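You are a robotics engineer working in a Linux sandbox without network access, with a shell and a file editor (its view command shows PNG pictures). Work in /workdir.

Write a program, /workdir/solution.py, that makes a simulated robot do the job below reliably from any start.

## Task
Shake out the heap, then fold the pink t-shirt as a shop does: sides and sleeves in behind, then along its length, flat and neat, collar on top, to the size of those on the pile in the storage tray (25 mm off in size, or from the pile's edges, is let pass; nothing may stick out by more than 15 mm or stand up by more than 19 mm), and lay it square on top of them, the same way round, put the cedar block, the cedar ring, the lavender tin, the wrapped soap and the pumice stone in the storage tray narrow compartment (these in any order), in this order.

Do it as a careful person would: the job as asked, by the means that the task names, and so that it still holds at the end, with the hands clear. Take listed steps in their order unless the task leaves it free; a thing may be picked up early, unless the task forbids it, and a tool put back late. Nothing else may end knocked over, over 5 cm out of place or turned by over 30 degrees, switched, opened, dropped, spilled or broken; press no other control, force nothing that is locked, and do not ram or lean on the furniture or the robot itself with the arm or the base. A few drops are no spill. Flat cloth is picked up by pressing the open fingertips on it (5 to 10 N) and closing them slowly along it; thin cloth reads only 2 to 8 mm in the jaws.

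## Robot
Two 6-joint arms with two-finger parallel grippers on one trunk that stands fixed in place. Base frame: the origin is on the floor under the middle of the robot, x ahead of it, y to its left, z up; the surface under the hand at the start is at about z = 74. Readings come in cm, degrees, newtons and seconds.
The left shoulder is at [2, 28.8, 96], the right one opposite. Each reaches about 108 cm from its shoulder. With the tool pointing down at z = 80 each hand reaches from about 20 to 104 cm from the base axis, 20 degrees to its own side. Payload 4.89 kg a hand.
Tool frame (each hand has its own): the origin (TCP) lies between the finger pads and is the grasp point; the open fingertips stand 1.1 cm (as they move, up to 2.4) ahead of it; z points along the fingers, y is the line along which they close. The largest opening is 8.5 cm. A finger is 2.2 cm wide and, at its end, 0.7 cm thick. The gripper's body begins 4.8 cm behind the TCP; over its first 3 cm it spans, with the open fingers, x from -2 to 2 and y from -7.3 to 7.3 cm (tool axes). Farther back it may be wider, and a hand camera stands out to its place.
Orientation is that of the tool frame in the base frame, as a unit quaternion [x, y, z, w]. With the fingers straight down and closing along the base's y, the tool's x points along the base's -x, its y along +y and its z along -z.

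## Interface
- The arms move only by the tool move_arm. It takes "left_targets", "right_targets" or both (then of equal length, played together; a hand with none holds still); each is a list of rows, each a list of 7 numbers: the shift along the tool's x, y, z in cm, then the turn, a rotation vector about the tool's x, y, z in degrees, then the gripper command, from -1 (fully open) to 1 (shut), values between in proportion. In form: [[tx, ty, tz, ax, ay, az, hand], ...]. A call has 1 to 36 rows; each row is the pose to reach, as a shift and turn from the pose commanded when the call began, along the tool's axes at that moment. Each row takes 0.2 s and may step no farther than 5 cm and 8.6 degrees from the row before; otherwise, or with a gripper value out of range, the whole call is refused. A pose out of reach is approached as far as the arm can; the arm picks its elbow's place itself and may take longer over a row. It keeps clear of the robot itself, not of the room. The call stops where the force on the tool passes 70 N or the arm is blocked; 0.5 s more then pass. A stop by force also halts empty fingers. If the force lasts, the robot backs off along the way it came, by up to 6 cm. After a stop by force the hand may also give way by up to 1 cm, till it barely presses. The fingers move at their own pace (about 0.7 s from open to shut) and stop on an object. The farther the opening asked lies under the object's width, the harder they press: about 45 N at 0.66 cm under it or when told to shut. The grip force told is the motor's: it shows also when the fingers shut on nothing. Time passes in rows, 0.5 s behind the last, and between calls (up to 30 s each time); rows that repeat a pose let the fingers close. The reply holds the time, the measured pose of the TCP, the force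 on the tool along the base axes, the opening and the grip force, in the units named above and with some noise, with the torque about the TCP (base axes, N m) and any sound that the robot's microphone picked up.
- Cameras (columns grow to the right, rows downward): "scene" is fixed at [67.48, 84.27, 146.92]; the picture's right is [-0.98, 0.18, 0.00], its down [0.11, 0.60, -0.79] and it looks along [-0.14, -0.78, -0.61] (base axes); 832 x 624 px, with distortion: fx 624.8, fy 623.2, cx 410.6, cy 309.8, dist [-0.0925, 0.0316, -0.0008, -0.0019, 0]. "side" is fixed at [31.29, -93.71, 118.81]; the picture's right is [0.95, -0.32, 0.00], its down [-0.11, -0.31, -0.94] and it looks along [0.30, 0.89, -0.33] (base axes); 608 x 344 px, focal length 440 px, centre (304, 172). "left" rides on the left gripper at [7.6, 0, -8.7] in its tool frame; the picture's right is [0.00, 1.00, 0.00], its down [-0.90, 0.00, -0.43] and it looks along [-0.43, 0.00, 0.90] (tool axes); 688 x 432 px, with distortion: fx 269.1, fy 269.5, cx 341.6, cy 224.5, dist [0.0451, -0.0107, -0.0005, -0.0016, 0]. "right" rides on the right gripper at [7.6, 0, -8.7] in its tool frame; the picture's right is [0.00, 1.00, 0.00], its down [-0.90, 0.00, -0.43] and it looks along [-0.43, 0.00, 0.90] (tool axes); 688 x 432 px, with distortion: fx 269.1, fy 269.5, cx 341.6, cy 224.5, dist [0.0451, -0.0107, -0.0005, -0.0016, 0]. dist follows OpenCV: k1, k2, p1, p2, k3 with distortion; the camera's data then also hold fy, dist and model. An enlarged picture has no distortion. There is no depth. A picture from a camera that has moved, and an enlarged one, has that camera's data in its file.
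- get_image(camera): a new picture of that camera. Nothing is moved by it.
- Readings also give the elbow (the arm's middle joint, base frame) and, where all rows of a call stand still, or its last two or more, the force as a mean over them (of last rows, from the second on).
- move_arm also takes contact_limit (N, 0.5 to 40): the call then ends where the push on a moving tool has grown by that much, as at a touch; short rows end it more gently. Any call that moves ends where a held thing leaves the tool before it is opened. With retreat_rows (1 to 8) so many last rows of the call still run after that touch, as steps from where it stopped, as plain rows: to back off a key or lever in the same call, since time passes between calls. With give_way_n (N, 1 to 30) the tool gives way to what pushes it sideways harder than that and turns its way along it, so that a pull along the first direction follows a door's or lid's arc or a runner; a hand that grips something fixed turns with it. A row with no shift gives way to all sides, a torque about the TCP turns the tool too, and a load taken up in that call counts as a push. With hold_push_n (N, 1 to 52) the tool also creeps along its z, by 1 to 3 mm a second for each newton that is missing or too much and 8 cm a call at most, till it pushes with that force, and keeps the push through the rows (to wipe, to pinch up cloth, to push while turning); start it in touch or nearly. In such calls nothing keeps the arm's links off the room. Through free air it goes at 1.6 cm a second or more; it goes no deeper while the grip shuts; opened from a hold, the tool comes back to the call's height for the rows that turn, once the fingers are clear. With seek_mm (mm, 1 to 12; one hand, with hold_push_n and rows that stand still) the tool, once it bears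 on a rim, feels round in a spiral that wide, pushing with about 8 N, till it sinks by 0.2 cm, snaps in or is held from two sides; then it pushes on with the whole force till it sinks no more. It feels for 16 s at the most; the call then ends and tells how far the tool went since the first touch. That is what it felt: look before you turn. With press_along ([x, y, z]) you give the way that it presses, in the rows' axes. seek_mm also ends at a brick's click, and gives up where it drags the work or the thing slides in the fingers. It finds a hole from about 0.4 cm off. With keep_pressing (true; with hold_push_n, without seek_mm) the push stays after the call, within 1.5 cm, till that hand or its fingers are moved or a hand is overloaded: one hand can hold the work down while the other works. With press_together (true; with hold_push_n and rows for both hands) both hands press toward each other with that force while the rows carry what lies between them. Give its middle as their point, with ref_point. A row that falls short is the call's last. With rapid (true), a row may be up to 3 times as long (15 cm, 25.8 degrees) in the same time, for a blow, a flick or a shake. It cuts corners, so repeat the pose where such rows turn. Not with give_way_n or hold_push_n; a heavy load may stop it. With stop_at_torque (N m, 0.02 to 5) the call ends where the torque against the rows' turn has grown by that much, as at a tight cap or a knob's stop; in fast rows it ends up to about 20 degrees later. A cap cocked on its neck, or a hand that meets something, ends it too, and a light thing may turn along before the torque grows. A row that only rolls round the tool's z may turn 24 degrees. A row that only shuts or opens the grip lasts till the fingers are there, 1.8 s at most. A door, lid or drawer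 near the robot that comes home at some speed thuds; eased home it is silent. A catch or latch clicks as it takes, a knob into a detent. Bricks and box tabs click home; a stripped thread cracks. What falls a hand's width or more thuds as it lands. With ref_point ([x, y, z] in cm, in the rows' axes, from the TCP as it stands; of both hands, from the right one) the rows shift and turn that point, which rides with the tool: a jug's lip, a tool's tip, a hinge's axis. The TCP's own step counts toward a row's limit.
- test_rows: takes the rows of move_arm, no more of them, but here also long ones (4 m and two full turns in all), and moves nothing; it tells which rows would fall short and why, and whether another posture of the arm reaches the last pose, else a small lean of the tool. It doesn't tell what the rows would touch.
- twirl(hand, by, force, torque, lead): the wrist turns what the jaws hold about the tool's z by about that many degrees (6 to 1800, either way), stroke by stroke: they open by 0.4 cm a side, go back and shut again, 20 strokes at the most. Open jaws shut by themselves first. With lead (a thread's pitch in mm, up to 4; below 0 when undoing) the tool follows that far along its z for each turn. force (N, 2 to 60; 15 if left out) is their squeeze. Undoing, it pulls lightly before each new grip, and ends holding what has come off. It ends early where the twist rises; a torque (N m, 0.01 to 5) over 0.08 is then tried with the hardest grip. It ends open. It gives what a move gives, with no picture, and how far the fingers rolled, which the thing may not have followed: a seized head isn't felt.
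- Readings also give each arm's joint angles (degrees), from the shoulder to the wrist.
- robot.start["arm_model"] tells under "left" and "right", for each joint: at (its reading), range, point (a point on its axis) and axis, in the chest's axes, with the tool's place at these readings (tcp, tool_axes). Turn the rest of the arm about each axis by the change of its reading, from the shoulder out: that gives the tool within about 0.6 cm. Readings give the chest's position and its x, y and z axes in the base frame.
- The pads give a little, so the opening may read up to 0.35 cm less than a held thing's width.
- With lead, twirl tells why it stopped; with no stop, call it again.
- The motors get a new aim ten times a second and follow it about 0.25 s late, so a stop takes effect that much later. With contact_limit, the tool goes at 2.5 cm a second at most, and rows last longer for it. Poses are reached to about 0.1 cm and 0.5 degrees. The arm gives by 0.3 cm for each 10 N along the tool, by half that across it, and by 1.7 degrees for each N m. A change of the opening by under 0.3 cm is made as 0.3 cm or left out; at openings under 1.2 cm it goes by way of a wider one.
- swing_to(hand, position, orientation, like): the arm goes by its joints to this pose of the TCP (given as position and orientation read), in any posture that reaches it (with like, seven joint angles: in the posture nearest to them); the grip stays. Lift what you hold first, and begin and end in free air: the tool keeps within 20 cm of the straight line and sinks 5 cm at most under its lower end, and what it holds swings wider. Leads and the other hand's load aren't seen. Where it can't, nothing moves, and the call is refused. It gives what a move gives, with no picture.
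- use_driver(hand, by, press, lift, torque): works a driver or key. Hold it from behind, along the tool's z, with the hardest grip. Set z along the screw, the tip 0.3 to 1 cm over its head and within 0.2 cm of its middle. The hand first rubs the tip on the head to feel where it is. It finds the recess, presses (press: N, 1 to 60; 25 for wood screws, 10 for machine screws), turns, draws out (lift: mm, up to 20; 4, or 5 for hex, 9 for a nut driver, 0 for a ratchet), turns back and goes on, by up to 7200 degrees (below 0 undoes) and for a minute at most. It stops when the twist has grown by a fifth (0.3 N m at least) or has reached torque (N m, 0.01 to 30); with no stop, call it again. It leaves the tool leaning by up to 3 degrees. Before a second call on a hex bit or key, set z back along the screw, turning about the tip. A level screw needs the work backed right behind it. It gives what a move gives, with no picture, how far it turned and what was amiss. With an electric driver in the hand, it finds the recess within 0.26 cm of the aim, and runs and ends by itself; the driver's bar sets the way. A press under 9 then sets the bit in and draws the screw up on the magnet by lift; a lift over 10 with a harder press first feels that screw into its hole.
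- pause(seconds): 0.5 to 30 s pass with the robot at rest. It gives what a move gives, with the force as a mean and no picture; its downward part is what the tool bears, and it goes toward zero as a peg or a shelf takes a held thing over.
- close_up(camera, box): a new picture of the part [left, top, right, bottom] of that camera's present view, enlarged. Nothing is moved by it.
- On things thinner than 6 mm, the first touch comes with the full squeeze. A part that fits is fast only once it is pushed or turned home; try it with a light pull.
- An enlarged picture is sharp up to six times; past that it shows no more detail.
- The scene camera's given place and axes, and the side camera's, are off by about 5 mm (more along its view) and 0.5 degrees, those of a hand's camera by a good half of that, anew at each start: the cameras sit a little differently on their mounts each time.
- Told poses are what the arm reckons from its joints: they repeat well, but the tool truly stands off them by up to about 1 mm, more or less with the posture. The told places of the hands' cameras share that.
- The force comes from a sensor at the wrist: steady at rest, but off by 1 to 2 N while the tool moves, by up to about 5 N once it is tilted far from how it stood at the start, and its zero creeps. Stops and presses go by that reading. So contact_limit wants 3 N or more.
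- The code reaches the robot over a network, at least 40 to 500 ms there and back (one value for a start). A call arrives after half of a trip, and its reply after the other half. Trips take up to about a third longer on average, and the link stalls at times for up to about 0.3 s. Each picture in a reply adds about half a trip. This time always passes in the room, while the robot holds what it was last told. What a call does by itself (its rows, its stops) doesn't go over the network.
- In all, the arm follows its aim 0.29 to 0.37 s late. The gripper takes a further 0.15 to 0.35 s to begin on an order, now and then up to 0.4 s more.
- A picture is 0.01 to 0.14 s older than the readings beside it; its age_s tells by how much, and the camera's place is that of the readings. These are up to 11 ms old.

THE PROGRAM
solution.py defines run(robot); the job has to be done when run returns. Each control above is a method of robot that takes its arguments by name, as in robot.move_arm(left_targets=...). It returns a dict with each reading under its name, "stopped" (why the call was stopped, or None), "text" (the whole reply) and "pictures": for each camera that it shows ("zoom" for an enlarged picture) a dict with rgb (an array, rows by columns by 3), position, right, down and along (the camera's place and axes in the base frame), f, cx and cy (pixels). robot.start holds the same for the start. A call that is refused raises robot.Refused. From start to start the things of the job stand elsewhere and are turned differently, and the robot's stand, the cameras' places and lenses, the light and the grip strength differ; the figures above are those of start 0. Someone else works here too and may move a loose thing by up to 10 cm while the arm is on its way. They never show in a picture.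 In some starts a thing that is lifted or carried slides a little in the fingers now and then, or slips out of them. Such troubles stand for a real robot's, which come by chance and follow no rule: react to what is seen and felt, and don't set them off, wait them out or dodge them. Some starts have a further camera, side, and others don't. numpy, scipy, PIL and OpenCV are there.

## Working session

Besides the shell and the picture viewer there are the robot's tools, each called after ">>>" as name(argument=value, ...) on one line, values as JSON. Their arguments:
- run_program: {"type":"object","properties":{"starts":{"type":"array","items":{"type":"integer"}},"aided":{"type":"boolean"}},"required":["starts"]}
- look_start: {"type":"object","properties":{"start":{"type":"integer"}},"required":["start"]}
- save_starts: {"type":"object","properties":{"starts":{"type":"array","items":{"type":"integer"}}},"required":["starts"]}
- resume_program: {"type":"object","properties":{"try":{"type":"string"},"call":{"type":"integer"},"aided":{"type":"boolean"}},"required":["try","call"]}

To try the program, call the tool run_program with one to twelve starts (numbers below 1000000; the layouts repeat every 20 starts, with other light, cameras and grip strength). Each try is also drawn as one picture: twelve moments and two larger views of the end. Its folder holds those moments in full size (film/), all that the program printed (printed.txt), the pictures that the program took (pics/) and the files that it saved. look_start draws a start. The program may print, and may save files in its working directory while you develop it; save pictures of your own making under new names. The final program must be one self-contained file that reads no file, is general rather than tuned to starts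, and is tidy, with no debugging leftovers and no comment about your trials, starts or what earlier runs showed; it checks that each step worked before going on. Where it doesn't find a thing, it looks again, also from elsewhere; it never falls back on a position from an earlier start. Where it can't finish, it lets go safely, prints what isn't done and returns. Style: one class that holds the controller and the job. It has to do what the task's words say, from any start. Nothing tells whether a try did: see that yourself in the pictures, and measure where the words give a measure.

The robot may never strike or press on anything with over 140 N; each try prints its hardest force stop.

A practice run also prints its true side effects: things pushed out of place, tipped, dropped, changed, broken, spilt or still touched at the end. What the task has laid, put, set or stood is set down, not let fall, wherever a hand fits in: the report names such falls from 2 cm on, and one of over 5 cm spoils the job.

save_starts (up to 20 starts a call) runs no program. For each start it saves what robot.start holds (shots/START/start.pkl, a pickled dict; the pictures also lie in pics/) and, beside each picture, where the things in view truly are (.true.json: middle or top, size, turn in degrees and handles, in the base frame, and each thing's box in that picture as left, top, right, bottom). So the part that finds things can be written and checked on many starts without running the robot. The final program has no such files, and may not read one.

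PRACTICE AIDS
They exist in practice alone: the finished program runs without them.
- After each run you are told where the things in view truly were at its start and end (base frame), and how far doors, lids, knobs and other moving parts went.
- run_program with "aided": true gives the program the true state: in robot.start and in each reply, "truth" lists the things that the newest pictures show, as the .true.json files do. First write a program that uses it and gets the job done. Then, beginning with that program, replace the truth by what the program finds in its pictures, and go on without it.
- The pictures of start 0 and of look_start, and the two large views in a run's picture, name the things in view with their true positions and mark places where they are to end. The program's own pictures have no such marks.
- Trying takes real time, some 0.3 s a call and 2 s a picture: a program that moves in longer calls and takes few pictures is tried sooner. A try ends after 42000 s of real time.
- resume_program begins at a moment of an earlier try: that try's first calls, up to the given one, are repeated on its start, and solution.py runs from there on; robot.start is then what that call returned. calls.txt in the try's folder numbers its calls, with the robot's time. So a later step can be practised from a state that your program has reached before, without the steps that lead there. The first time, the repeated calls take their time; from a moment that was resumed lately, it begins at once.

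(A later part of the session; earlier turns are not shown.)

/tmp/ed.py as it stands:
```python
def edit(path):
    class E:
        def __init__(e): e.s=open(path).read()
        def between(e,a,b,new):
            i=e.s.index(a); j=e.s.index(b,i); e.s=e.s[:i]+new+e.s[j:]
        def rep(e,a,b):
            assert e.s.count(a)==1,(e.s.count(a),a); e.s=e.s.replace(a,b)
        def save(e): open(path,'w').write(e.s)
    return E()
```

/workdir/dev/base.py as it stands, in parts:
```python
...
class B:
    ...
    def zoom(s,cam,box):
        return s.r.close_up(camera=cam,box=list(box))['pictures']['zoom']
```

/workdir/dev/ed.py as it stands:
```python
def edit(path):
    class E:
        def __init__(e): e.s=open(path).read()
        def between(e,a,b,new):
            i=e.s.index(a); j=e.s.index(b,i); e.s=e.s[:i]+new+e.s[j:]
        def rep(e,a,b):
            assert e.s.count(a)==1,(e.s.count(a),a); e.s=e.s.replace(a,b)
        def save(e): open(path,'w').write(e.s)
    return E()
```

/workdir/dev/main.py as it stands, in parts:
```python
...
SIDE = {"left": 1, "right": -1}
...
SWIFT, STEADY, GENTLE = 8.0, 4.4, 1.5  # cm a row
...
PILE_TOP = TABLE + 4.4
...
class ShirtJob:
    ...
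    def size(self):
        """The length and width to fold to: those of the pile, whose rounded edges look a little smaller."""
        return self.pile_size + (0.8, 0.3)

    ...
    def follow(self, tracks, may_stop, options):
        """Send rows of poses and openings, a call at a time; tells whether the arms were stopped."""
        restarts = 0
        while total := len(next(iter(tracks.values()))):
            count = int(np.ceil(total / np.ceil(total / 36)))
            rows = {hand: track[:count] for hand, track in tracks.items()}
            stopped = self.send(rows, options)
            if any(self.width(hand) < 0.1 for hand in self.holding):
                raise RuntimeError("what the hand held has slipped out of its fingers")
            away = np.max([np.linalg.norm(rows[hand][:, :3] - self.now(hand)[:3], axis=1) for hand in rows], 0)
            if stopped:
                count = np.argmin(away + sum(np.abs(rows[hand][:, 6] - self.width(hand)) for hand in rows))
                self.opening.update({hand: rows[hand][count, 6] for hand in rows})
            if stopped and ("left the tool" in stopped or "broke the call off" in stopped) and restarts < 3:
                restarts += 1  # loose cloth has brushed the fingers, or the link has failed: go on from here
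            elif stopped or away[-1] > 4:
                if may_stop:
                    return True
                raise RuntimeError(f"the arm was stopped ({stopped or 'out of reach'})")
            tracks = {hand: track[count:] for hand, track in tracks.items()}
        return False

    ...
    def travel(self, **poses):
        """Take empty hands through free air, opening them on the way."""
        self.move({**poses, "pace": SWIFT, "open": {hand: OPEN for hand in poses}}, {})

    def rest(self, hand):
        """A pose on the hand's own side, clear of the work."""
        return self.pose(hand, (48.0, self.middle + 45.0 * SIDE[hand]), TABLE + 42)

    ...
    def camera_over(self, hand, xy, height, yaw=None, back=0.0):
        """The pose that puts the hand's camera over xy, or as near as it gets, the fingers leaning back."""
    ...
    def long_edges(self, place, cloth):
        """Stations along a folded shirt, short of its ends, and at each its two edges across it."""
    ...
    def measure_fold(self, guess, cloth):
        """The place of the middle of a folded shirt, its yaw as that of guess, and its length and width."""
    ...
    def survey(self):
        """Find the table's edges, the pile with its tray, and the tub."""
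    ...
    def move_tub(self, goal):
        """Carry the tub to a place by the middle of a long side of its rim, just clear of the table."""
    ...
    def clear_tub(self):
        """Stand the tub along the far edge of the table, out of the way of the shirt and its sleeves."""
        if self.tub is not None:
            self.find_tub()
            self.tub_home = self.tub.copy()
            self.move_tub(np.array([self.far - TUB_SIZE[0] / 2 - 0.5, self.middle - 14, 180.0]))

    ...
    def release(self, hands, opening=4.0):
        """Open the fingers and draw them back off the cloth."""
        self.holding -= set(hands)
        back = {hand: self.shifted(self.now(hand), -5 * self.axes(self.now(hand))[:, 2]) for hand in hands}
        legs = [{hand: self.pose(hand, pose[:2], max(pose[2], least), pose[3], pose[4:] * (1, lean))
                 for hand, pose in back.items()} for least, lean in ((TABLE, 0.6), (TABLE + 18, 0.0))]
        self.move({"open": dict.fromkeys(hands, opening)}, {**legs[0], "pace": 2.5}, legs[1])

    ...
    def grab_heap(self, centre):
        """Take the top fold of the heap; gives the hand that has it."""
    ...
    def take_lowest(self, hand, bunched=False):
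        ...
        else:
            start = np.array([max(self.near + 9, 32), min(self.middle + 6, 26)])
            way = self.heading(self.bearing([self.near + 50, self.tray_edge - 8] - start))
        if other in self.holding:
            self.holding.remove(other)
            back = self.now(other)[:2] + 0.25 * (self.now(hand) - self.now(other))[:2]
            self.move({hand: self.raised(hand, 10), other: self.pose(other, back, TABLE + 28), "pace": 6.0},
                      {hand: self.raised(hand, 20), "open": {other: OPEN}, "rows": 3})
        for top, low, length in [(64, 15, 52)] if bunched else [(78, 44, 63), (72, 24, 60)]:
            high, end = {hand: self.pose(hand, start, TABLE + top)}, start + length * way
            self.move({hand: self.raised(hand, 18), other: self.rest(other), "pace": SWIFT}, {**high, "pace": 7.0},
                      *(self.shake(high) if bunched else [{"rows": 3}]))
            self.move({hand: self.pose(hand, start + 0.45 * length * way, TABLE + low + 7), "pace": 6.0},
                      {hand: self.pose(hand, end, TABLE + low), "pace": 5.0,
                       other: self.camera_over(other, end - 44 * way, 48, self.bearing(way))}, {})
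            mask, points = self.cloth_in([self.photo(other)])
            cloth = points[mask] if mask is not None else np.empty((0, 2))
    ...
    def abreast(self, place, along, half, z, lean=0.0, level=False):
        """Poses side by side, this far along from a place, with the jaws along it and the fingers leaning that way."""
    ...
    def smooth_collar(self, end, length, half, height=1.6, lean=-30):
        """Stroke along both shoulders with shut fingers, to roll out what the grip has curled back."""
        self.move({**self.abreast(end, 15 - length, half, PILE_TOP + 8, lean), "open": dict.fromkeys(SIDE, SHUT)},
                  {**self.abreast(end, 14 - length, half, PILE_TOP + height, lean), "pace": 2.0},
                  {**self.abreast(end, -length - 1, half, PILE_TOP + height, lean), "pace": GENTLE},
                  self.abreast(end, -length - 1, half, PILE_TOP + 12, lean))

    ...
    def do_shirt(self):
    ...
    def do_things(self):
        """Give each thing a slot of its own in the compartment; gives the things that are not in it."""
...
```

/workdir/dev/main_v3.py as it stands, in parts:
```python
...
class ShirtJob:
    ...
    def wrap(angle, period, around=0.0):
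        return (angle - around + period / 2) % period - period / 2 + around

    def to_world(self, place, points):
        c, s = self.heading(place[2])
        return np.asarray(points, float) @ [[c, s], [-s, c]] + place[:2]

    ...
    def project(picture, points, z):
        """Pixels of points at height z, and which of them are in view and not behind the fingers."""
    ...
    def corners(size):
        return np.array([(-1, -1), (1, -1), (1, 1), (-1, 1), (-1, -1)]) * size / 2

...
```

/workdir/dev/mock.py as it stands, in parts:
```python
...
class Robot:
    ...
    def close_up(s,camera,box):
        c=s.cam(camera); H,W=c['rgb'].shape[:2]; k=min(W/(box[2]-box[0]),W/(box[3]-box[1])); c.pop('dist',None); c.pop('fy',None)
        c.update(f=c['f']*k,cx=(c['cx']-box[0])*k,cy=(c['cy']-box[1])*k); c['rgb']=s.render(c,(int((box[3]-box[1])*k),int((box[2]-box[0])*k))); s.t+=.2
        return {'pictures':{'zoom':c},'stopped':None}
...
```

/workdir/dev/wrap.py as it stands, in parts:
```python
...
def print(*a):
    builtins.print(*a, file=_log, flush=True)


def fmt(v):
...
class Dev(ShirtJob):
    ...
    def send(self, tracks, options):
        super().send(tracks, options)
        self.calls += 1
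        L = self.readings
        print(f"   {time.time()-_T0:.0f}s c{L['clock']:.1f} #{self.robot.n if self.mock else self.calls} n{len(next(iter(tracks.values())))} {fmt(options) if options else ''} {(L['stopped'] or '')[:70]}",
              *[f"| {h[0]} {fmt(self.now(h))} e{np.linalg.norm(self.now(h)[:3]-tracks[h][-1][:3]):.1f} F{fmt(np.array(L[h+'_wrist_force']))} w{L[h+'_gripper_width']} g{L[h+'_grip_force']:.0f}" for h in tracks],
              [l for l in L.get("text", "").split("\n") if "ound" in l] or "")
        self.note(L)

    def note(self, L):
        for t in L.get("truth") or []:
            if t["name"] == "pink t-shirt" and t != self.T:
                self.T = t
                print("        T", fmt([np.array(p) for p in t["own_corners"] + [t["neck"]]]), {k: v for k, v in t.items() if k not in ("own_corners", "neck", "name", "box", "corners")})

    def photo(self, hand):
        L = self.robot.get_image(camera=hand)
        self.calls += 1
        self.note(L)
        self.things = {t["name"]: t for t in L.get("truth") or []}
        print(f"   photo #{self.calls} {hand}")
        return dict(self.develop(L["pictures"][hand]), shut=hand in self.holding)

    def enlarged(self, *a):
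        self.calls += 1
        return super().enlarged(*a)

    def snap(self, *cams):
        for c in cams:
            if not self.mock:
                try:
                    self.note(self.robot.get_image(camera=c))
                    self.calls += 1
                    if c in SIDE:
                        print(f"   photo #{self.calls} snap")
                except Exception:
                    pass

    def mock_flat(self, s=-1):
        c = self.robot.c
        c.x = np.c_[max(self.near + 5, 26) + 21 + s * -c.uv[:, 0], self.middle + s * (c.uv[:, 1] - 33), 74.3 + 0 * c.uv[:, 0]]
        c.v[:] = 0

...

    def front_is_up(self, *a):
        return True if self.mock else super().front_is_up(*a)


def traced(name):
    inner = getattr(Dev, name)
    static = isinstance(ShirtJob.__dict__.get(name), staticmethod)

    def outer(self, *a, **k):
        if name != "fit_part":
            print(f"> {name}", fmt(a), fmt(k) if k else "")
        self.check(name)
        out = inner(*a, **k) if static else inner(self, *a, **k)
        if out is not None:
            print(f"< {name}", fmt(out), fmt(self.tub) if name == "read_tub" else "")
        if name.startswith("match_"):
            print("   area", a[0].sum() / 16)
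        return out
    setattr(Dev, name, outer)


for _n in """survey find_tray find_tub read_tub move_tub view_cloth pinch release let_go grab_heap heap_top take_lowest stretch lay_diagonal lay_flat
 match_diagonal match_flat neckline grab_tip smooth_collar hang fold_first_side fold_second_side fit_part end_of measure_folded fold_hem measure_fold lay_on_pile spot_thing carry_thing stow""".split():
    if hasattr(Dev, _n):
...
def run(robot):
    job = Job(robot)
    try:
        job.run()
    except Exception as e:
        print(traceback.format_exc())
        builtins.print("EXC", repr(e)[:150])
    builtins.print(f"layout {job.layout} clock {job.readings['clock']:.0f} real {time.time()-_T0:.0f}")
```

```bash
cd /workdir; python3 - <<'E'
import sys; sys.path.insert(0,'dev')
from ed import edit
e=edit('dev/wrap.py')
e.rep("        super().send(tracks, options)\n","        out = super().send(tracks, options)\n")
e.rep("{(L['stopped'] or '')[:70]}","{(out or '')[:70]}")
e.rep("or \"\")\n        self.note(L)\n","or \"\")\n        self.note(L)\n        return out\n")
e.between("    def enlarged(self, *a):","    def snap(","""    def zoom(self, hand, place, size, z):
        picture = self.photo(hand)
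        u, v, _ = self.project(picture, self.to_world(place, self.corners(size)), z)
        box = [int(max(u.min(), 0)), int(max(v.min(), 0)), int(min(u.max(), 687)), int(min(v.max(), 431))]
        self.robot.close_up(camera=hand, box=box)
        self.calls += 1

""")
e.between("    def front_is_up(","\ndef traced","")
e.rep(" match_diagonal match_flat neckline grab_tip smooth_collar hang "," match_diagonal match_flat neckline grab_tip smooth_collar shake_by_shoulders pinch_line pinch_tip ")
e.rep('builtins.print(f"layout {job.layout} clock','builtins.print(f"clock')
e.save()
E
cat dev/rel.py; cat dev/lg.sh; cat dev/views.py; grep -n "def enlarged" -A14 dev/main_v3.py
```

```text
"""python3 dev/rel.py picA picB x0 x1 y0 y1 z0 z1 : stereo relief -> dev/o.png"""
import sys; sys.path.insert(0,'/workdir/dev')
from vis import *
import main
def relief(a,b,x,y,z,cell=.15,win=8):
    J=main.ShirtJob.__new__(main.ShirtJob); P=[J.develop(load(p)) for p in (a,b)]
    pts=J.grid(x,y,cell); H,S=J.relief(P,pts,np.arange(z[0],z[1],.15),win)
    H=H[::-1,::-1]; S=S[::-1,::-1]
    im=cv2.applyColorMap(np.clip((H-z[0])/(z[1]-z[0])*255,0,255).astype('u1'),cv2.COLORMAP_TURBO)[:,:,::-1].copy(); im[S<.45]=0
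    bar=cv2.applyColorMap(np.linspace(255,0,im.shape[0]).astype('u1')[:,None].repeat(34,1),cv2.COLORMAP_TURBO)[:,:,::-1].copy()
    for t in range(int(z[0])+1,int(z[1])+1): cv2.putText(bar,str(t),(3,int((z[1]-t)/(z[1]-z[0])*im.shape[0])+4),0,.5,(0,0,0),2)
    return np.hstack([grid(im,x,y,cell),bar]),H,S
if __name__=='__main__':
    a,b=sys.argv[1:3]; v=list(map(float,sys.argv[3:9]))
    save('/workdir/dev/o.png',relief(a,b,v[0:2],v[2:4],v[4:6],.1)[0])
#!/bin/bash
# lg.sh RUNDIR [from-pattern]: compact log
awk -v p="${2:-.}" 'f||$0~p{f=1;print}' $1/log.txt | grep -v "photo #\|^< view_cloth\|^> view_cloth\|File \|~~\|\^\^" | awk '/^        T/{t=$0;next}{if(t)print t;t="";print}END{if(t)print t}' | sed -E "s/ +/ /g; s/\{'centre': [^]]*\], //; s/'//g; s/ e0\.[0-4]//g" | cut -c1-230
"""python3 dev/views.py RUNDIR [out] : all view_cloth pairs as orthos with truth marks."""
import sys,re,glob; sys.path.insert(0,'/workdir/dev')
from vis import *
def photos(d):
    L=open(d+'/log.txt').read().split('\n')
    P=[p for p in sorted(glob.glob(d+'/pics/*.png')) if '/000_' not in p and ('left' in p or 'right' in p)]
    n=-1; ctx=''; T=None; out=[]
    for l in L:
        if l.startswith('        T'):
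            T=np.array([[float(v) for v in g.split()] for g in re.findall(r'\[([-\d. ]+)\]',l)[:5]])
        if l.startswith('> '): ctx=l.split()[1]
        if l.startswith('   photo'):
            n+=1
            if n<len(P): out.append((ctx,P[n],T,l.split()[1]))
    return out
def pair(a,b,x,y,res,z=74.4):
    A,B=load(a),load(b); ia,ib=ortho(A,z,x,y,res),ortho(B,z,x,y,res)
    mid=(A['position'][1]+B['position'][1])/2
    c=int((y[1]-mid)/res); im=ib.copy(); im[:,:c]=ia[:,:c]; return im
def marks(im,T,x,y,res):
    if T is not None:
        for p,n in zip(T,'HHSSN'):
            q=(int((y[1]-p[1])/res),int((x[1]-p[0])/res)); cv2.circle(im,q,3,(0,0,255),-1); cv2.putText(im,n,(q[0]+3,q[1]),0,.5,(0,0,255),2)
    return im
def views(d,res=.22):
    P=photos(d); ims=[]
    for k in range(len(P)-1):
        if P[k][0]=='view_cloth' and 'left' in P[k][1] and P[k+1][0]=='view_cloth':
            m=(load(P[k][1])['position']+load(P[k+1][1])['position'])/2
            x=(m[0]-36,m[0]+42); y=(m[1]-46,m[1]+46)
            ims.append(label(marks(grid(pair(P[k][1],P[k+1][1],x,y,res),x,y,res),P[k+1][2],x,y,res),'    '+d.split('/')[-1][4:]+P[k][3]))
    return ims
if __name__=='__main__':
    ims=[]
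    for a in sys.argv[1:]:
        d,*sel=a.split(':'); v=views(d)
        ims+= [v[int(i)] for i in sel[0].split(',')] if sel else v
    save('/workdir/dev/o.png',tile(ims,min(4,len(ims))))
242:    def enlarged(self, hand, picture, points, z):
243-        """A closer picture of the part of this one that shows these points."""
244-        u, v, _ = self.project(picture, np.asarray(points), z)
245-        rows, columns = picture["rgb"].shape[:2]
246-        box = np.clip([u.min(), v.min(), u.max(), v.max()], 0, [columns, rows, columns, rows])
247-        if min(box[2:] - box[:2]) < 20:
248-            return picture
249-        return self.develop(self.robot.close_up(camera=hand, box=[int(edge) for edge in box])["pictures"]["zoom"])
250-
251-    @staticmethod
252-    def project(picture, points, z):
253-        """Pixels of points at height z, and which of them are in view and not behind the fingers."""
254-        rays = np.concatenate([points, np.broadcast_to(z, points.shape[:-1])[..., None]], -1) - picture["position"]
255-        depth = np.maximum(rays @ picture["along"], 1e-3)
256-        x, y = np.clip(rays @ picture["right"] / depth, -2, 2), np.clip(rays @ picture["down"] / depth, -2, 2)
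```

```bash
cd /workdir; ls runs; ls runs/013*/ runs/013*/pics | head -80; tail -30 runs/013*/log.txt | cut -c1-260
```

```text
002_start0
003_start11
003_start13
003_start14
003_start15
003_start17
003_start18
003_start19
003_start2
003_start3
003_start4
003_start6
003_start7
004_start0
004_start10
004_start15
004_start3
004_start7
004_start8
005_start0
005_start1
005_start12
005_start19
005_start2
005_start5
006_start16
006_start27
006_start33
006_start4
006_start48
006_start9
007_start0
007_start1
007_start16
007_start19
007_start2
007_start9
008_start0
008_start1
008_start15
008_start2
008_start7
008_start9
009_start0
009_start1
009_start15
009_start2
009_start7
009_start9
010_start7
011_start7
012_start7
013_start7
014_start21
014_start22
014_start29
014_start35
014_start36
014_start39
runs/013_start7/:
calls.txt
film
film.png
log.txt
pics
printed.txt
solution.py

runs/013_start7/pics:
074_left.json
074_left.png
075_right.json
075_right.png
076_scene.json
076_scene.png
077_side.json
077_side.png
078_zoom.json
078_zoom.png
083_scene.json
083_scene.png
084_side.json
084_side.png
086_scene.json
086_scene.png
087_side.json
087_side.png
089_scene.json
089_scene.png
090_side.json
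090_side.png
093_left.json
093_left.png
094_right.json
094_right.png
095_scene.json
095_scene.png
096_side.json
096_side.png
101_scene.json
101_scene.png
102_side.json
102_side.png
105_left.json
105_left.png
106_right.json
106_right.png
107_scene.json
107_scene.png
108_side.json
108_side.png
113_scene.json
113_scene.png
114_side.json
114_side.png
115_right.json
115_right.png
117_scene.json
117_scene.png
118_side.json
118_side.png
121_left.json
121_left.png
122_right.json
122_right.png
123_scene.json
123_scene.png
124_side.json
124_side.png
127_right.json
127_right.png
128_zoom.json
128_zoom.png
130_right.json
130_right.png
131_zoom.json
131_zoom.png
133_right.json
133_right.png
   1836s c209.2 #57 n8   | r [46.9 -47.0 117.7 89.9 -0.2 -9.4] e0.2 F[-0.3 1.6 0.9] w8.51 g0 
   photo #58 right
> measure_fold ([47.1 -54.6 -0.7] <(23610, 2)>) 
< measure_fold ([47.1 -54.6 -0.9] [35.8 27.2]) 
> lay_on_pile ([45.2 -8.5 -90.6] [36.5 29.2] <(352, 379)> <(352, 379, 2)>) 
> end_of ([45.2 -8.5 -90.6] <(16373, 2)> 1) 
< end_of ([44.9 -24.9 -90.6] 11.6) 
   1848s c212.6 #59 n12   | l [33.5 -24.8 98.7 -0.6 -3.3 -3.4] e0.3 F[0.8 -0.3 -0.2] w8.51 g0 | r [56.7 -25.1 99.0 -0.7 -11.7 0.1] e0.2 F[0.2 0.3 1.2] w8.51 g0 
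> pinch ({left:[33.4 -21.5 74.4 -0.6 -0.2 1.8] right:[56.5 -21.8 74.4 -0.6 -12.0 4.6]} 8.0 0.8 {left:[33.4 -18.0 74.4 -0.6 3.1 9.8] right:[56.6 -18.3 74.4 -0.6 -11.9 11.5]}) 
   1944s c214.9 #60 n8   | l [33.4 -21.5 73.7 -0.3 -0.3 1.8] e0.0 F[0.1 -0.5 1.1] w8.05 g0 | r [56.5 -21.8 73.8 -0.8 -12.1 4.6] e0.1 F[0.4 0.7 1.8] w8.05 g0 
        T ([36.8 -19.6 75.3] [50.1 -20.3 74.8] [44.5 -13.2 75.6] [50.2 -13.2 74.5] [44.6 -25.5 74.2]) {'centre': [45.5, -6.6, 75.1], 'top_z': 77.8, 'lies_open': 0.3}
   2195s c219.4 #61 n14 {hold_push_n:9}  | l [33.5 -18.2 74.6 -0.7 3.4 9.5] e0.4 F[0.7 -3.0 7.6] w0.88 g33 | r [56.5 -18.2 74.8 -0.3 -11.7 11.4] e0.2 F[0.4 -0.7 10.5] w1.04 g28 
        T ([36.8 -17.6 76.4] [50.0 -18.7 76.6] [44.5 -13.1 75.7] [50.0 -13.0 74.5] [45.1 -20.9 74.6]) {'centre': [45.5, -6.4, 75.2], 'top_z': 78.0, 'lies_open': 0.26}
   2479s c227.1 #62 n35   | l [29.1 -42.4 109.3 -90.4 -21.1 -20.7] e0.4 F[1.1 0.1 -3.0] w0.79 g32 | r [28.6 -66.1 109.5 -90.9 0.2 -0.0] e0.3 F[1.1 2.2 0.3] w0.92 g26 
        T ([30.6 -44.9 111.0] [29.1 -59.0 110.3] [31.1 -53.7 101.8] [28.3 -57.0 100.4] [27.0 -53.8 109.6]) {'centre': [29.4, -54.1, 96.5], 'top_z': 112.6, 'lies_open': 0.06}
        T ([30.6 -44.9 111.0] [29.1 -59.0 110.3] [31.1 -53.7 101.8] [28.2 -57.0 100.4] [27.0 -53.8 109.6]) {'centre': [29.4, -54.1, 96.5], 'top_z': 112.6, 'lies_open': 0.06}
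        T ([30.6 -44.9 111.0] [29.1 -59.0 110.3] [31.0 -53.7 101.8] [28.2 -57.0 100.4] [27.0 -53.8 109.6]) {'centre': [29.3, -54.1, 96.5], 'top_z': 112.6, 'lies_open': 0.06}
   2640s c231.4 #65 n16   | l [56.5 -43.1 80.5 -91.4 -1.8 -25.0] e0.2 F[0.4 -1.3 0.7] w0.79 g31 | r [56.1 -66.7 80.4 -91.1 -24.8 0.2] e0.1 F[-0.7 1.4 1.9] w0.95 g25 
        T ([57.4 -45.5 82.6] [56.7 -59.7 81.3] [49.0 -54.4 78.9] [48.0 -57.5 80.3] [54.2 -54.6 81.5]) {'centre': [44.6, -54.6, 80.1], 'top_z': 83.6, 'lies_open': 0.24}
        T ([57.4 -45.5 82.6] [56.7 -59.7 81.3] [49.0 -54.4 78.9] [48.0 -57.5 80.3] [54.2 -54.6 81.5]) {'centre': [44.6, -54.6, 80.1], 'top_z': 83.7, 'lies_open': 0.24}
        T ([57.4 -45.5 82.6] [56.7 -59.7 81.3] [49.0 -54.4 78.9] [48.0 -57.5 80.3] [54.2 -54.6 81.5]) {'centre': [44.6, -54.6, 80.1], 'top_z': 83.7, 'lies_open': 0.24}
> release ({left:1 right:-1} 4.0) 
   2747s c234.2 #68 n6   | l [56.7 -41.0 91.9 -91.1 -0.3 -25.6] e0.1 F[1.7 0.1 -1.1] w4.0 g0 | r [58.1 -66.8 92.0 -91.1 -24.8 0.2] e0.1 F[0.6 0.8 0.3] w4.03 g0 
        T ([59.4 -46.6 78.9] [58.5 -59.7 79.6] [49.0 -54.4 78.9] [48.0 -57.5 80.4] [56.7 -54.7 80.6]) {'centre': [44.6, -54.6, 79.9], 'top_z': 83.9, 'lies_open': 0.26}
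   2779s c237.7 #69 n13   | l [48.3 53.2 115.8 -90.4 -0.1 -0.2] e0.4 F[0.6 -0.3 -0.6] w4.0 g0 
        T ([59.4 -46.6 78.9] [58.5 -59.7 79.6] [49.0 -54.4 78.9] [48.0 -57.5 80.4] [56.7 -54.7 80.6]) {'centre': [44.6, -54.6, 79.9], 'top_z': 83.8, 'lies_open': 0.26}
   2787s c241.3 #70 n14   | r [47.1 -56.0 106.7 90.2 0.0 -9.4] e0.1 F[0.6 0.6 0.2] w8.48 g0 
   photo #71 right
   2795s c243.0 #73 n3   | r [47.1 -42.0 106.8 89.8 0.1 -9.7] e0.1 F[-0.3 0.3 1.1] w8.48 g0 
   photo #74 right
```

```bash
cd /workdir; ls runs/013_start7/pics | tail -24 | grep png; python3 - <<'E'
from PIL import Image
import glob
P=sorted(glob.glob('/workdir/runs/013_start7/pics/*zoom.png'))[-2:]
ims=[Image.open(p) for p in P]; print(P,[i.size for i in ims])
W=sum(i.size[0] for i in ims); H=max(i.size[1] for i in ims)
o=Image.new('RGB',(W,H)); x=0
for i in ims: o.paste(i,(x,0)); x+=i.size[0]
o.save('/workdir/dev/o.png')
E
```

```text
131_zoom.png
133_right.png
140_scene.png
141_side.png
143_scene.png
144_side.png
148_right.png
149_zoom.png
151_right.png
152_zoom.png
153_scene.png
154_side.png
['/workdir/runs/013_start7/pics/149_zoom.png', '/workdir/runs/013_start7/pics/152_zoom.png'] [(688, 433), (688, 433)]
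```

View /workdir/dev/o.png

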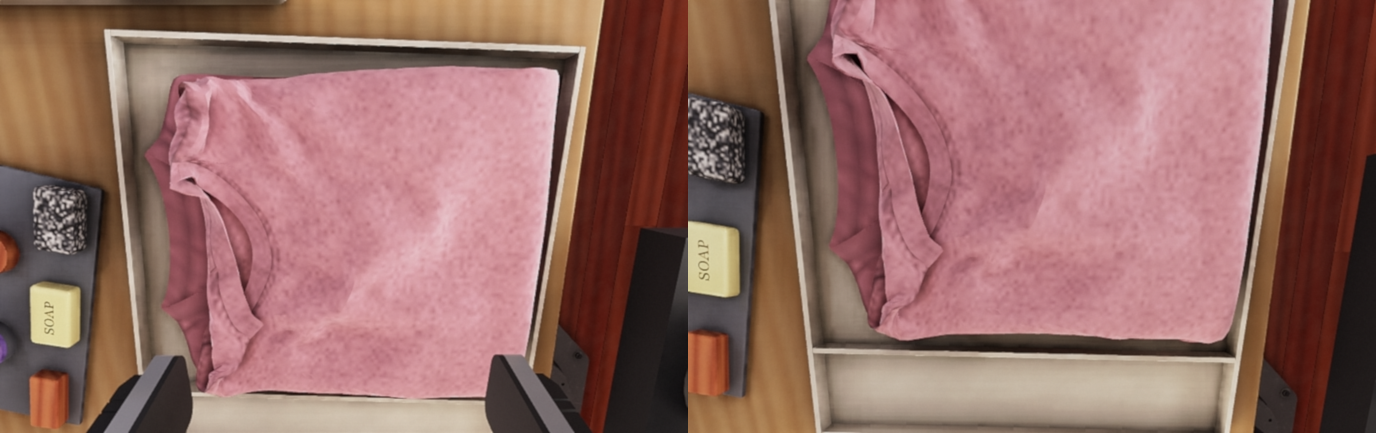

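```bash
cd /workdir; cat > dev/x7.py <<'E'


class Enough(Exception):
    pass


class Job(Dev):
    filming = False
    flips = 0

    def check(self, name):
        if not self.mock and name in ("take_lowest", "lay_flat") and time.time() - _T0 > (6000 if name == "take_lowest" else 8200):
            raise Enough(name)

    def lay_diagonal(self):
        super().lay_diagonal()
        if self.mock:
            self.mock_flat(1)

    def lay_flat(self, *a, **k):
        super().lay_flat(*a, **k)
        if self.mock:
            self.mock_flat(1)

    def neckline(self, *a):
        self.flips += 1
        out = super().neckline(*a)
        return float(self.flips > 1) if self.mock else out

    def move(self, *legs, **k):
        out = super().move(*legs, **k)
        if self.holding and self.filming:
            self.snap("scene")
        return out

    def view_cloth(self):
        out = super().view_cloth()
        self.snap("scene")
        return out

    def measure_folded(self, guess, length):
        mask, points, _ = self.view_cloth()
        place, size = self.measure_fold(guess, points[mask])
        _, edges = self.long_edges(place, points[mask])
        print("   widths", np.round(edges[1] - edges[-1], 1)[::2])
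        if abs(size[0] - length) > 6 and not self.mock:
            raise RuntimeError("length")
        return place, size, mask, points

    def look(self, end):
        self.snap("left", "right", "scene", "side")

    def let_down(self, end, length, half):
        key = (int(round((self.near - 3) / 5) * 5 + 3), int(round(self.left_edge / 5) * 5))
        kind = {(18, 60): 0, (28, 65): 1, (28, 50): 2, (23, 45): 3, (23, 65): 0, (28, 60): 1}.get(key, 0)
        print("   variant", kind)
        if kind == 1:
            self.holding.clear()
            self.move({**self.abreast(end, 9.5 - length, half, PILE_TOP + 2.0, -10), "open": dict.fromkeys(SIDE, 6.0), "rows": 4},
                      {**self.abreast(end, 9.5 - length, half, PILE_TOP + 1.0, -15), "pace": 0.5},
                      {**self.abreast(end, -length - 3, half, PILE_TOP + 1.0, -15), "pace": GENTLE},
                      self.abreast(end, -length - 3, half, PILE_TOP + 12, -15))
        else:
            self.release(SIDE, 4.0)
            self.look(end)
            self.smooth_collar(end, length, half - (2 if kind == 3 else 0), {0: 1.7, 2: 2.3, 3: 1.5}[kind])
        self.look(end)
        self.smooth_collar(end, length, half + 0.7, 1.3, -10)
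        self.look(end)

    def stereo(self, xy, size, z):
        for dy in (-5, 5):
            self.travel(right=self.camera_over("right", xy[:2] + [0, dy], 52, back=9.5))
            self.zoom("right", xy, size, z)

    def run(self):
        self.survey()
        print(self.near, self.far, self.left_edge, fmt(self.pile), fmt(self.pile_size), fmt(self.tray))
        self.clear_tub()
        self.filming = True
        builtins.print("shirt", self.do_shirt())
        self.filming = False
        self.stereo(self.pile, (44, 36), PILE_TOP + 2)
        self.snap("scene", "side")
        if not self.mock:
            builtins.print("missing", self.do_things())
        self.travel(right=self.rest("right"))
        self.move_tub(self.tub_home)
        self.travel(left=self.rest("left"))
E
cat dev/main.py dev/wrap.py dev/x7.py > solution.py; (time python3 dev/mock.py 9) 2>&1 | tail -20; dev/lg.sh /tmp/mock9 | grep -v "^ T" | grep "^[<>a-zA-Z]" | cut -c1-170 | head -120
```

```text
shirt False
clock 833 real 49
time 833.4000000000028

real	0m50.139s
user	0m49.526s
sys	0m0.939s
> survey () 
> find_tray () 
> measure_fold ([53.2 -38.8 2.0] <(28200, 2)>) 
< measure_fold ([53.2 -38.8 2.0] [38.4 29.4]) 
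> find_tub () 
> read_tub (pic) 
< read_tub True [68.1 40.1 180.0]
> move_tub ([95.4 9.8 180.0]) 
> find_tub () 
> read_tub (pic) 
< read_tub True [68.1 40.0 0.0]
> find_tub () 
> read_tub (pic) 
< read_tub True [95.0 9.9 179.2]
> match_flat (<(350, 378)> <(350, 378, 2)>) 
< fit_part ([112.8 -7.5 141.7] 2.7) 
> match_diagonal (<(350, 378)> <(350, 378, 2)>) 
< fit_part ([116.7 1.0 156.0] 1.9) 
< fit_part ([117.1 11.1 -163.2] 1.8) 
> grab_heap ([55.6 13.4]) 
> heap_top ((pic pic) [55.6 13.4]) 
< heap_top ([55.1 7.4] 76.0) 
> pinch ({right:[55.1 7.4 74.5 90.0 0.0 0.0]} 6.0) 
< grab_heap right 
> take_lowest (right) {bunched:True}
folding the shirt: the shirt did not trail out on the table
> let_go () 
> release ((right) 8.5) 
> match_flat (<(350, 378)> <(350, 378, 2)>) 
< fit_part ([63.7 -35.1 92.3] 2.7) 
> match_diagonal (<(350, 378)> <(350, 378, 2)>) 
< fit_part ([107.9 1.0 128.4] 2.1) 
< fit_part ([112.0 29.3 -145.2] 2.1) 
> grab_heap ([55.2 23.7]) 
> heap_top ((pic pic) [55.2 23.7]) 
< heap_top ([55.4 23.7] 79.0) 
> pinch ({right:[55.4 23.7 77.5 90.0 0.0 0.0]} 6.0) 
folding the shirt: the arm was stopped (out of reach)
> let_go () 
> match_flat (<(350, 378)> <(350, 378, 2)>) 
< fit_part ([63.5 -35.1 92.0] 2.7) 
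> match_diagonal (<(350, 378)> <(350, 378, 2)>) 
< fit_part ([107.9 1.0 128.4] 2.1) 
< fit_part ([112.0 29.4 -145.1] 2.1) 
> grab_heap ([55.2 23.7]) 
> heap_top ((pic pic) [55.2 23.7]) 
< heap_top ([55.4 23.7] 78.5) 
> pinch ({right:[55.4 23.7 77.0 90.0 0.0 0.0]} 6.0) 
< grab_heap right 
> take_lowest (right) {bunched:True}
folding the shirt: the shirt did not trail out on the table
> let_go () 
> release ((right) 8.5) 
> match_flat (<(350, 378)> <(350, 378, 2)>) 
< fit_part ([67.8 -35.8 94.8] 2.7) 
> match_diagonal (<(350, 378)> <(350, 378, 2)>) 
< fit_part ([111.9 34.9 160.4] 2.3) 
< fit_part ([107.7 -1.1 -175.8] 2.2) 
> grab_heap ([56.2 24.1]) 
> heap_top ((pic pic) [56.2 24.1]) 
< heap_top ([56.2 23.8] 78.0) 
> pinch ({right:[56.2 23.8 76.5 90.0 0.0 0.0]} 6.0) 
< grab_heap right 
> take_lowest (right) {bunched:True}
folding the shirt: the shirt did not trail out on the table
> let_go () 
> release ((right) 8.5) 
> match_flat (<(350, 378)> <(350, 378, 2)>) 
< fit_part ([55.1 -39.0 84.6] 2.7) 
> match_diagonal (<(350, 378)> <(350, 378, 2)>) 
< fit_part ([103.6 -9.1 115.1] 2.3) 
< fit_part ([99.0 61.1 -108.2] 2.3) 
> grab_heap ([55.7 23.1]) 
> heap_top ((pic pic) [55.7 23.1]) 
< heap_top ([55.7 23.6] 78.0) 
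> pinch ({right:[55.7 23.6 76.5 90.0 0.0 0.0]} 6.0) 
< grab_heap right 
> take_lowest (right) {bunched:True}
folding the shirt: the shirt did not trail out on the table
> let_go () 
> release ((right) 8.5) 
> match_flat (<(350, 378)> <(350, 378, 2)>) 
< fit_part ([80.1 -32.6 107.3] 2.7) 
> match_diagonal (<(350, 378)> <(350, 378, 2)>) 
< fit_part ([94.5 -18.5 101.4] 2.3) 
< fit_part ([97.1 63.9 -104.8] 2.3) 
> grab_heap ([55.5 23.5]) 
> heap_top ((pic pic) [55.5 23.5]) 
< heap_top ([55.8 23.7] 77.5) 
> pinch ({right:[55.8 23.7 76.0 90.0 0.0 0.0]} 6.0) 
< grab_heap right 
> take_lowest (right) {bunched:True}
folding the shirt: the shirt did not trail out on the table
> let_go () 
> release ((right) 8.5) 
> match_flat (<(350, 378)> <(350, 378, 2)>) 
< fit_part ([70.2 -34.6 110.1] 2.7) 
> match_diagonal (<(350, 378)> <(350, 378, 2)>) 
< fit_part ([112.8 31.8 157.4] 2.2) 
< fit_part ([100.1 61.5 -110.7] 2.2) 
> grab_heap ([55.3 24.5]) 
> heap_top ((pic pic) [55.3 24.5]) 
< heap_top ([55.8 24.2] 77.5) 
> pinch ({right:[55.8 24.2 76.0 90.0 0.0 0.0]} 6.0) 
< grab_heap right 
> take_lowest (right) {bunched:True}
folding the shirt: the shirt did not trail out on the table
> let_go () 
> release ((right) 8.5) 
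> match_flat (<(350, 378)> <(350, 378, 2)>) 
< fit_part ([44.2 -35.4 74.8] 2.7) 
> match_diagonal (<(350, 378)> <(350, 378, 2)>) 
< fit_part ([111.9 36.2 162.7] 2.2) 
< fit_part ([92.6 67.6 -99.3] 2.3) 
> grab_heap ([56.3 23.6]) 
> heap_top ((pic pic) [56.3 23.6]) 
< heap_top ([55.8 23.3] 78.0) 
> pinch ({right:[55.8 23.3 76.5 90.0 0.0 0.0]} 6.0) 
< grab_heap right 
> take_lowest (right) {bunched:True}
```

```bash
cd /workdir; grep -n "take_lowest" -B8 -A12 /tmp/mock9/log.txt | sed -n 1,34p | cut -c1-220; ls /tmp/mock9 | head -40; python3 dev/tl.py runs/014_start21 runs/014_start22 runs/014_start29 runs/014_start35 runs/014_start36 runs/014_start39 | head -60
```

```text
53-> heap_top ((pic pic) [55.6 13.4]) 
54-< heap_top ([55.1 7.4] 76.0) 
55-> pinch ({right:[55.1 7.4 74.5 90.0 0.0 0.0]} 6.0) 
56-   2s c30.3 #15 n9   | r [55.1 7.4 74.4 90.0 0.0 -0.0] e0.0 F[0.0 0.0 0.0] w6.0 g0 
57-   2s c37.4 #16 n13 {hold_push_n:9}  | r [55.1 7.4 74.0 90.0 0.0 -0.0] e1.1 F[0.0 0.0 0.0] w1.3 g0 
58-   2s c38.1 #17 n1   | r [55.1 7.4 74.0 90.0 0.0 -0.0] e0.0 F[0.0 0.0 0.0] w0.5 g40 
59-        T ([56.9 12.5 74.3] [43.3 5.8 74.3] [55.1 8.1 75.0] [58.1 25.5 74.3] [55.7 10.8 74.3]) {'centre': [54.3, 8.1, 75.3], 'top_z': np.float64(78.6), 'lies_open': 0.12}
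60-< grab_heap right 
61:> take_lowest (right) {bunched:True}
62-   2s c42.0 #18 n17   | l [48.0 68.8 116.0 -90.0 -0.0 -0.0] e0.0 F[0.0 0.0 0.0] w8.5 g0 | r [37.0 26.0 138.0 90.0 17.1 24.6] e0.0 F[0.0 0.0 0.0] w0.5 g40 
63-        T ([37.8 25.9 126.8] [34.7 24.3 116.0] [36.7 26.3 139.2] [36.5 26.4 109.5] [34.1 25.4 138.2]) {'centre': [36.7, 25.5, 132.3], 'top_z': np.float64(141.6), 'lies_open': 0.12}
64-   3s c46.7 #19 n21   | l [47.3 14.3 110.8 -48.5 -0.0 -0.0] e0.0 F[0.0 0.0 0.0] w8.5 g0 | r [71.5 -12.9 89.0 90.0 0.0 0.0] e0.0 F[0.0 0.0 0.0] w0.5 g40 
65-        T ([72.2 -14.4 77.9] [60.9 -8.9 74.3] [71.5 -12.2 90.0] [60.7 -1.4 74.3] [69.3 -13.8 88.8]) {'centre': [70.6, -12.4, 84.2], 'top_z': np.float64(92.7), 'lies_open': 0.12}
66-   photo #32 left
67-folding the shirt: the shirt did not trail out on the table
68-> let_go () 
69-   4s c53.2 #20 n29   | l [48.0 68.8 116.0 -90.0 -0.0 -0.0] e0.0 F[0.0 0.0 0.0] w8.5 g0 | r [56.0 23.8 84.0 90.0 0.0 0.0] e0.0 F[0.0 0.0 0.0] w0.5 g40 
70-        T ([56.6 22.7 74.3] [54.0 21.4 74.3] [56.0 24.6 85.0] [55.1 25.1 75.9] [53.3 24.0 83.9]) {'centre': [55.8, 23.5, 80.0], 'top_z': np.float64(87.7), 'lies_open': 0.12}
71-> release ((right) 8.5) 
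72-   4s c54.5 #21 n4   | r [56.0 23.8 92.0 90.0 0.0 0.0] e0.0 F[0.0 0.0 0.0] w8.5 g0 
73-        T ([56.5 24.5 74.3] [53.9 21.3 74.3] [53.5 25.4 74.3] [55.2 24.9 75.5] [55.8 28.3 74.3]) {'centre': [55.4, 23.5, 75.5], 'top_z': np.float64(79.2), 'lies_open': 0.12}
--
117-> heap_top ((pic pic) [55.2 23.7]) 
118-< heap_top ([55.4 23.7] 78.5) 
119-> pinch ({right:[55.4 23.7 77.0 90.0 0.0 0.0]} 6.0) 
120-   5s c77.1 #31 n8   | r [55.4 23.7 76.9 90.0 0.0 0.0] e0.0 F[0.0 0.0 0.0] w6.0 g0 
121-   5s c84.2 #32 n13 {hold_push_n:9}  | r [55.4 23.7 74.0 90.0 0.0 0.0] e3.6 F[0.0 0.0 0.0] w1.3 g0 
122-   5s c84.9 #33 n1   | r [55.4 23.7 74.0 90.0 0.0 0.0] e0.0 F[0.0 0.0 0.0] w0.5 g40 
123-        T ([55.4 24.5 75.0] [54.2 20.9 74.3] [53.4 27.8 74.3] [55.4 24.9 75.0] [56.4 28.4 74.3]) {'centre': [55.2, 23.5, 75.6], 'top_z': np.float64(79.0), 'lies_open': 0.12}
124-< grab_heap right 
125:> take_lowest (right) {bunched:True}
126-   5s c88.8 #34 n17   | l [48.0 68.8 116.0 -90.0 -0.0 -0.0] e0.0 F[0.0 0.0 0.0] w8.5 g0 | r [37.0 26.0 138.0 90.0 17.1 24.6] e0.0 F[0.0 0.0 0.0] w0.5 g40 
127-        T ([36.7 26.3 139.2] [36.1 27.8 129.1] [34.7 25.5 136.9] [36.6 26.7 139.4] [35.4 24.1 136.1]) {'centre': [36.7, 25.7, 136.0], 'top_z': np.float64(141.5), 'lies_open': 0.12}
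128-   6s c93.5 #35 n21   | l [47.3 14.3 110.8 -48.5 -0.0 -0.0] e0.0 F[0.0 0.0 0.0] w8.5 g0 | r [71.5 -12.9 89.0 90.0 0.0 0.0] e0.0 F[0.0 0.0 0.0] w0.5 g40 
001_left.png
001_right.png
002_left.png
002_right.png
003_right.png
004_left.png
005_left.png
011_left.png
012_left.png
012_right.png
013_right.png
014_right.png
019_left.png
022_left.png
022_right.png
023_right.png
024_right.png
028_left.png
028_right.png
029_right.png
030_right.png
035_left.png
038_left.png
038_right.png
039_right.png
040_right.png
045_left.png
048_left.png
048_right.png
049_right.png
050_right.png
055_left.png
058_left.png
058_right.png
059_right.png
060_right.png
065_left.png
068_left.png
068_right.png
069_right.png
start21 #34 r depth HHSSN [36 32 36 41 33] trail 26 to spot [15 15 13  8  7] w ['0.72'] t 11.2
start21 #43 l depth HHSSN [52 68 50  6 15] trail 43 to spot [19  3 18 41 38] w ['0.4'] t 7.5
start21 #52 r depth HHSSN [40  1 50 73 65] trail 56 to spot [38 58 34  9 12] w ['0.51'] t 11.1
start21 #96 r depth HHSSN [38  1 49 70 64] trail 50 to spot [35 51 23  2 13] w ['0.65'] t 11.3
start21 #105 l depth HHSSN [49 73 65  0 33] trail 49 to spot [22  3 15 51 33] w ['0.47'] t 5.2
start22 #34 r depth HHSSN [32 32 40 41 36] trail 22 to spot [ 3  8 13  2 13] w ['0.76'] t 9.0
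start22 #43 l depth HHSSN [ 1 38 61  0 30] trail 37 to spot [35 24  2 38 24] w ['0.44'] t 4.8
start22 #52 r depth HHSSN [73 48  0 64 32] trail 48 to spot [ 3 12 49  2 32] w ['0.84'] t 4.1
start22 #75 r depth HHSSN [73 50  0 65 32] trail 50 to spot [ 3 21 51  6 33] w ['0.76'] t 10.8
start22 #84 l depth HHSSN [ 0 37 71 48 62] trail 52 to spot [54 33  3 31 12] w ['0.53'] t 8.6
start22 #107 l depth HHSSN [52 74 67  0 34] trail 45 to spot [16  5  1 46 25] w ['0.84'] t 10.1
start29 #34 r depth HHSSN [33 31 38 42 34] trail 20 to spot [ 5  2  8  8 14] w ['0.64'] t 11.2
start29 #43 l depth HHSSN [ 4  2 48 58 58] trail 39 to spot [43 41 19  8  6] w ['0.39'] t 6.5
start29 #52 r depth HHSSN [60 68 42 21  7] trail 51 to spot [14  3 35 43 50] w ['0.39'] t 6.9
start29 #75 l depth HHSSN [39  0 49 72 66] trail 50 to spot [32 53 24  9  6] w ['0.48'] t 8.7
start29 #84 r depth HHSSN [58 68 43 18  6] trail 50 to spot [16  4 31 43 51] w ['0.48'] t 10.9
start29 #107 l depth HHSSN [37  0 49 71 66] trail 54 to spot [39 58 32  8 12] w ['0.48'] t 4.9
start29 #116 r depth HHSSN [55 73 52  5 17] trail 53 to spot [28  3 31 51 45] w ['0.45'] t 9.1
start35 #34 r depth HHSSN [35 33 38 42 36] trail 28 to spot [17 22 11  9  9] w ['0.63'] t 10.6
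start35 #43 l depth HHSSN [52 69 51  5 17] trail 48 to spot [23  2 22 49 43] w ['0.49'] t 8.6
start35 #52 r depth HHSSN [43  1 52 76 67] trail 52 to spot [38 54 21 18  7] w ['0.73'] t 8.8
start35 #83 r depth HHSSN [39  0 51 73 66] trail 52 to spot [35 54 27 16 11] w ['0.66'] t 8.8
start35 #92 l depth HHSSN [56 68 45 14  8] trail 52 to spot [19  3 28 50 50] w ['0.32'] t 5.8
start35 #123 r depth HHSSN [39  2 50 72 65] trail 52 to spot [37 55 29  1 13] w ['0.53'] t 8.8
start35 #132 l depth HHSSN [52 75 66  0 33] trail 54 to spot [27  6 16 55 36] w ['0.59'] t 10.8
start36 #34 r depth HHSSN [38 34 36 40 30] trail 27 to spot [14 17 14  8 14] w ['0.72'] t 9.3
start36 #43 l depth HHSSN [53 70 53  6 18] trail 46 to spot [20  2 24 45 40] w ['0.61'] t 9.2
start36 #52 r depth HHSSN [40  1 38 68 54] trail 50 to spot [35 53 32  3 23] w ['0.64'] t 11.5
start36 #81 r depth HHSSN [38 -2 47 71 62] trail 50 to spot [24 53 31  3 18] w ['0.51'] t 9.3
start36 #90 l depth HHSSN [52 76 65 -2 32] trail 53 to spot [28  1 11 56 40] w ['0.45'] t 6.4
start39 #34 r depth HHSSN [32 30 38 42 33] trail 21 to spot [ 3  7 12  2 17] w ['0.73'] t 10.7
start39 #43 l depth HHSSN [42 66 62  0 33] trail 40 to spot [19  2  3 40 25] w ['0.68'] t 10.3
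start39 #52 r depth HHSSN [39  1  1 63 29] trail 45 to spot [12 46 49  2 28] w ['0.51'] t 10.7
```

```bash
cd /workdir; python3 - <<'E'
import sys; sys.path.insert(0,'dev')
from ed import edit
e=edit('dev/main.py')
e.rep("in [(64, 15, 52)] if bunched else [(78, 44, 63), (72, 24, 60)]:","in [(64, 15, 52), (50, 6, 50)] if bunched else [(78, 44, 63), (72, 24, 60)]:")
e.rep("elif stopped or away[-1] > 4:",'elif stopped or (away[-1] > 4 and "hold_push_n" not in options):')
e.save()
e=edit('dev/x7.py')
e.rep("    def lay_diagonal(self):","""    def grab_heap(self, *a):
        hand = super().grab_heap(*a)
        if self.mock:
            self.robot.c.pin[hand] = tuple(v[:1] for v in self.robot.c.pin[hand])
        return hand

    def lay_diagonal(self):""")
e.save()
E
cat dev/main.py dev/wrap.py dev/x7.py > solution.py; (time python3 dev/mock.py 9) 2>&1 | tail -20; dev/lg.sh /tmp/mock9 | grep -v "^ T" | grep "^[<>a-zA-Z]" | cut -c1-170 | sed -n 14,90p
```

```text
   !! call 69 row 8: arms gap 2.1
   !! call 70 row 0: arms gap 2.5
shirt True
clock 285 real 24
time 285.2999999999996

real	0m25.209s
user	0m25.083s
sys	0m0.333s
< read_tub True [95.0 9.9 179.2]
> match_flat (<(350, 378)> <(350, 378, 2)>) 
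< fit_part ([112.8 -7.5 141.7] 2.7) 
> match_diagonal (<(350, 378)> <(350, 378, 2)>) 
< fit_part ([116.7 1.0 156.0] 1.9) 
< fit_part ([117.1 11.1 -163.2] 1.8) 
> grab_heap ([55.6 13.4]) 
> heap_top ((pic pic) [55.6 13.4]) 
< heap_top ([55.1 7.4] 76.0) 
> pinch ({right:[55.1 7.4 74.5 90.0 0.0 0.0]} 6.0) 
< grab_heap right 
> take_lowest (right) {bunched:True}
> pinch_tip (left [41.5 26.2] [-0.7 0.7]) 
> pinch ({left:[41.5 26.2 74.0 -48.0 0.0 0.0]} 6.0) 
< take_lowest left 
> take_lowest (left) 
> pinch_tip (right [55.0 15.2] [0.1 -1.0]) 
> pinch ({right:[55.0 15.2 74.0 97.9 0.0 0.0]} 6.0) 
< take_lowest right 
> take_lowest (right) 
> pinch_tip (left [46.0 12.4] [-0.9 0.4]) 
> pinch ({left:[46.0 12.4 74.0 -25.0 0.0 0.0]} 6.0) 
< take_lowest left 
> lay_diagonal () 
> stretch (16) 
< stretch 69.0 
> release ({left:1 right:-1}) 
> match_flat (<(350, 378)> <(350, 378, 2)>) 
< fit_part ([54.0 -9.2 90.0] 0.091) 
< match_flat ([54.0 -9.2 90.0] 0.180) 
> neckline ([54.0 -9.2 90.0] pic) 
< neckline 0.000 
> pinch_line ([74.5 -6.6] [74.5 49.7]) 
> pinch ({left:[74.5 49.7 74.0 -90.0 0.0 0.0] right:[74.5 -6.6 74.0 90.0 0.0 0.0]} 6.0 0.280) 
> lay_flat () 
> stretch (8) 
< stretch 57.0 
> release ({left:1 right:-1}) 
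> match_flat (<(350, 378)> <(350, 378, 2)>) 
< fit_part ([54.0 -9.2 90.0] 0.091) 
< match_flat ([54.0 -9.0 90.0] -0.070) 
> neckline ([54.0 -9.0 90.0] pic) 
< neckline 0.000 
> fold_first_side ([69.5 -6.6] [69.5 51.7]) 
> pinch_line ([69.5 -6.6] [69.5 51.7]) 
> pinch ({left:[69.5 51.7 74.0 -90.0 0.0 0.0] right:[69.5 -6.6 74.0 90.0 0.0 0.0]} 6.0 0.280) 
> release ({left:1 right:-1} 3.0) 
> fold_second_side ([49.0 23.8 90.0] <(350, 378)> <(350, 378, 2)>) 
< fit_part ([48.2 -8.0 87.5] 0.067) 
> pinch ({left:[82.7 42.4 74.1 -89.3 -2.8 -0.0] right:[75.7 -5.6 74.1 90.7 -2.8 -0.0]} 4.6 0.280 {left:[80.9 42.4 74.1 -89.3 -7.0 -0.1] right:[73.9 -5.6 74.1 90.7 -7.0 -0
> release ({left:1 right:-1} 3.0) 
> measure_fold ([49.0 23.8 90.0] <(30976, 2)>) 
< measure_fold ([51.1 24.5 91.3] [66.7 29.8]) 
> fold_hem ([51.1 24.5 91.3] [66.7 29.8] <(350, 378)> <(350, 378, 2)>) 
> end_of ([51.1 24.5 91.3] <(30976, 2)> -1) 
< end_of ([51.8 -8.6 91.3] 11.4) 
> end_of ([51.1 24.5 91.3] <(30976, 2)> 1) 
< end_of ([50.3 55.7 91.3] 11.6) 
< fit_part ([49.5 -8.9 88.9] 0.051) 
> pinch ({left:[63.2 -6.5 74.2 1.3 -12.1 4.1] right:[40.4 -7.1 74.2 1.3 -0.1 4.1]} 5.0 0.5 {left:[63.2 -4.5 74.2 1.3 -12.2 10.3] right:[40.3 -5.1 74.2 1.3 -0.2 10.3]}) 
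< fit_part ([54.3 -27.2 99.7] 0.7) 
> release ({left:1 right:-1} 3.0) 
> measure_fold ([49.0 23.8 90.0] <(21527, 2)>) 
< measure_fold ([53.1 18.9 87.4] [41.4 34.4]) 
> find_tray () 
> measure_fold ([53.2 -38.8 2.0] <(28209, 2)>) 
< measure_fold ([53.2 -38.8 1.9] [38.4 29.4]) 
> lay_on_pile ([53.1 18.9 87.4] [41.4 34.4] <(350, 378)> <(350, 378, 2)>) 
> end_of ([53.1 18.9 87.4] <(21527, 2)> 1) 
< end_of ([53.7 37.1 87.4] 14.9) 
> pinch ({left:[68.4 33.1 74.4 -2.6 -12.2 -4.6] right:[38.6 34.5 74.4 -2.6 -0.2 -4.6]} 8.0 0.8 {left:[68.2 29.6 74.4 -2.6 -12.5 -11.4] right:[38.5 31.0 74.4 -2.6 -0.5 -11
> smooth_collar ([32.5 -39.5 181.9] 41.4 15.9 1.3 -10) 
> move_tub ([68.1 40.1 180.0]) 
> find_tub () 
> read_tub (pic) 
< read_tub True [94.5 9.8 180.0]
> find_tub () 
```

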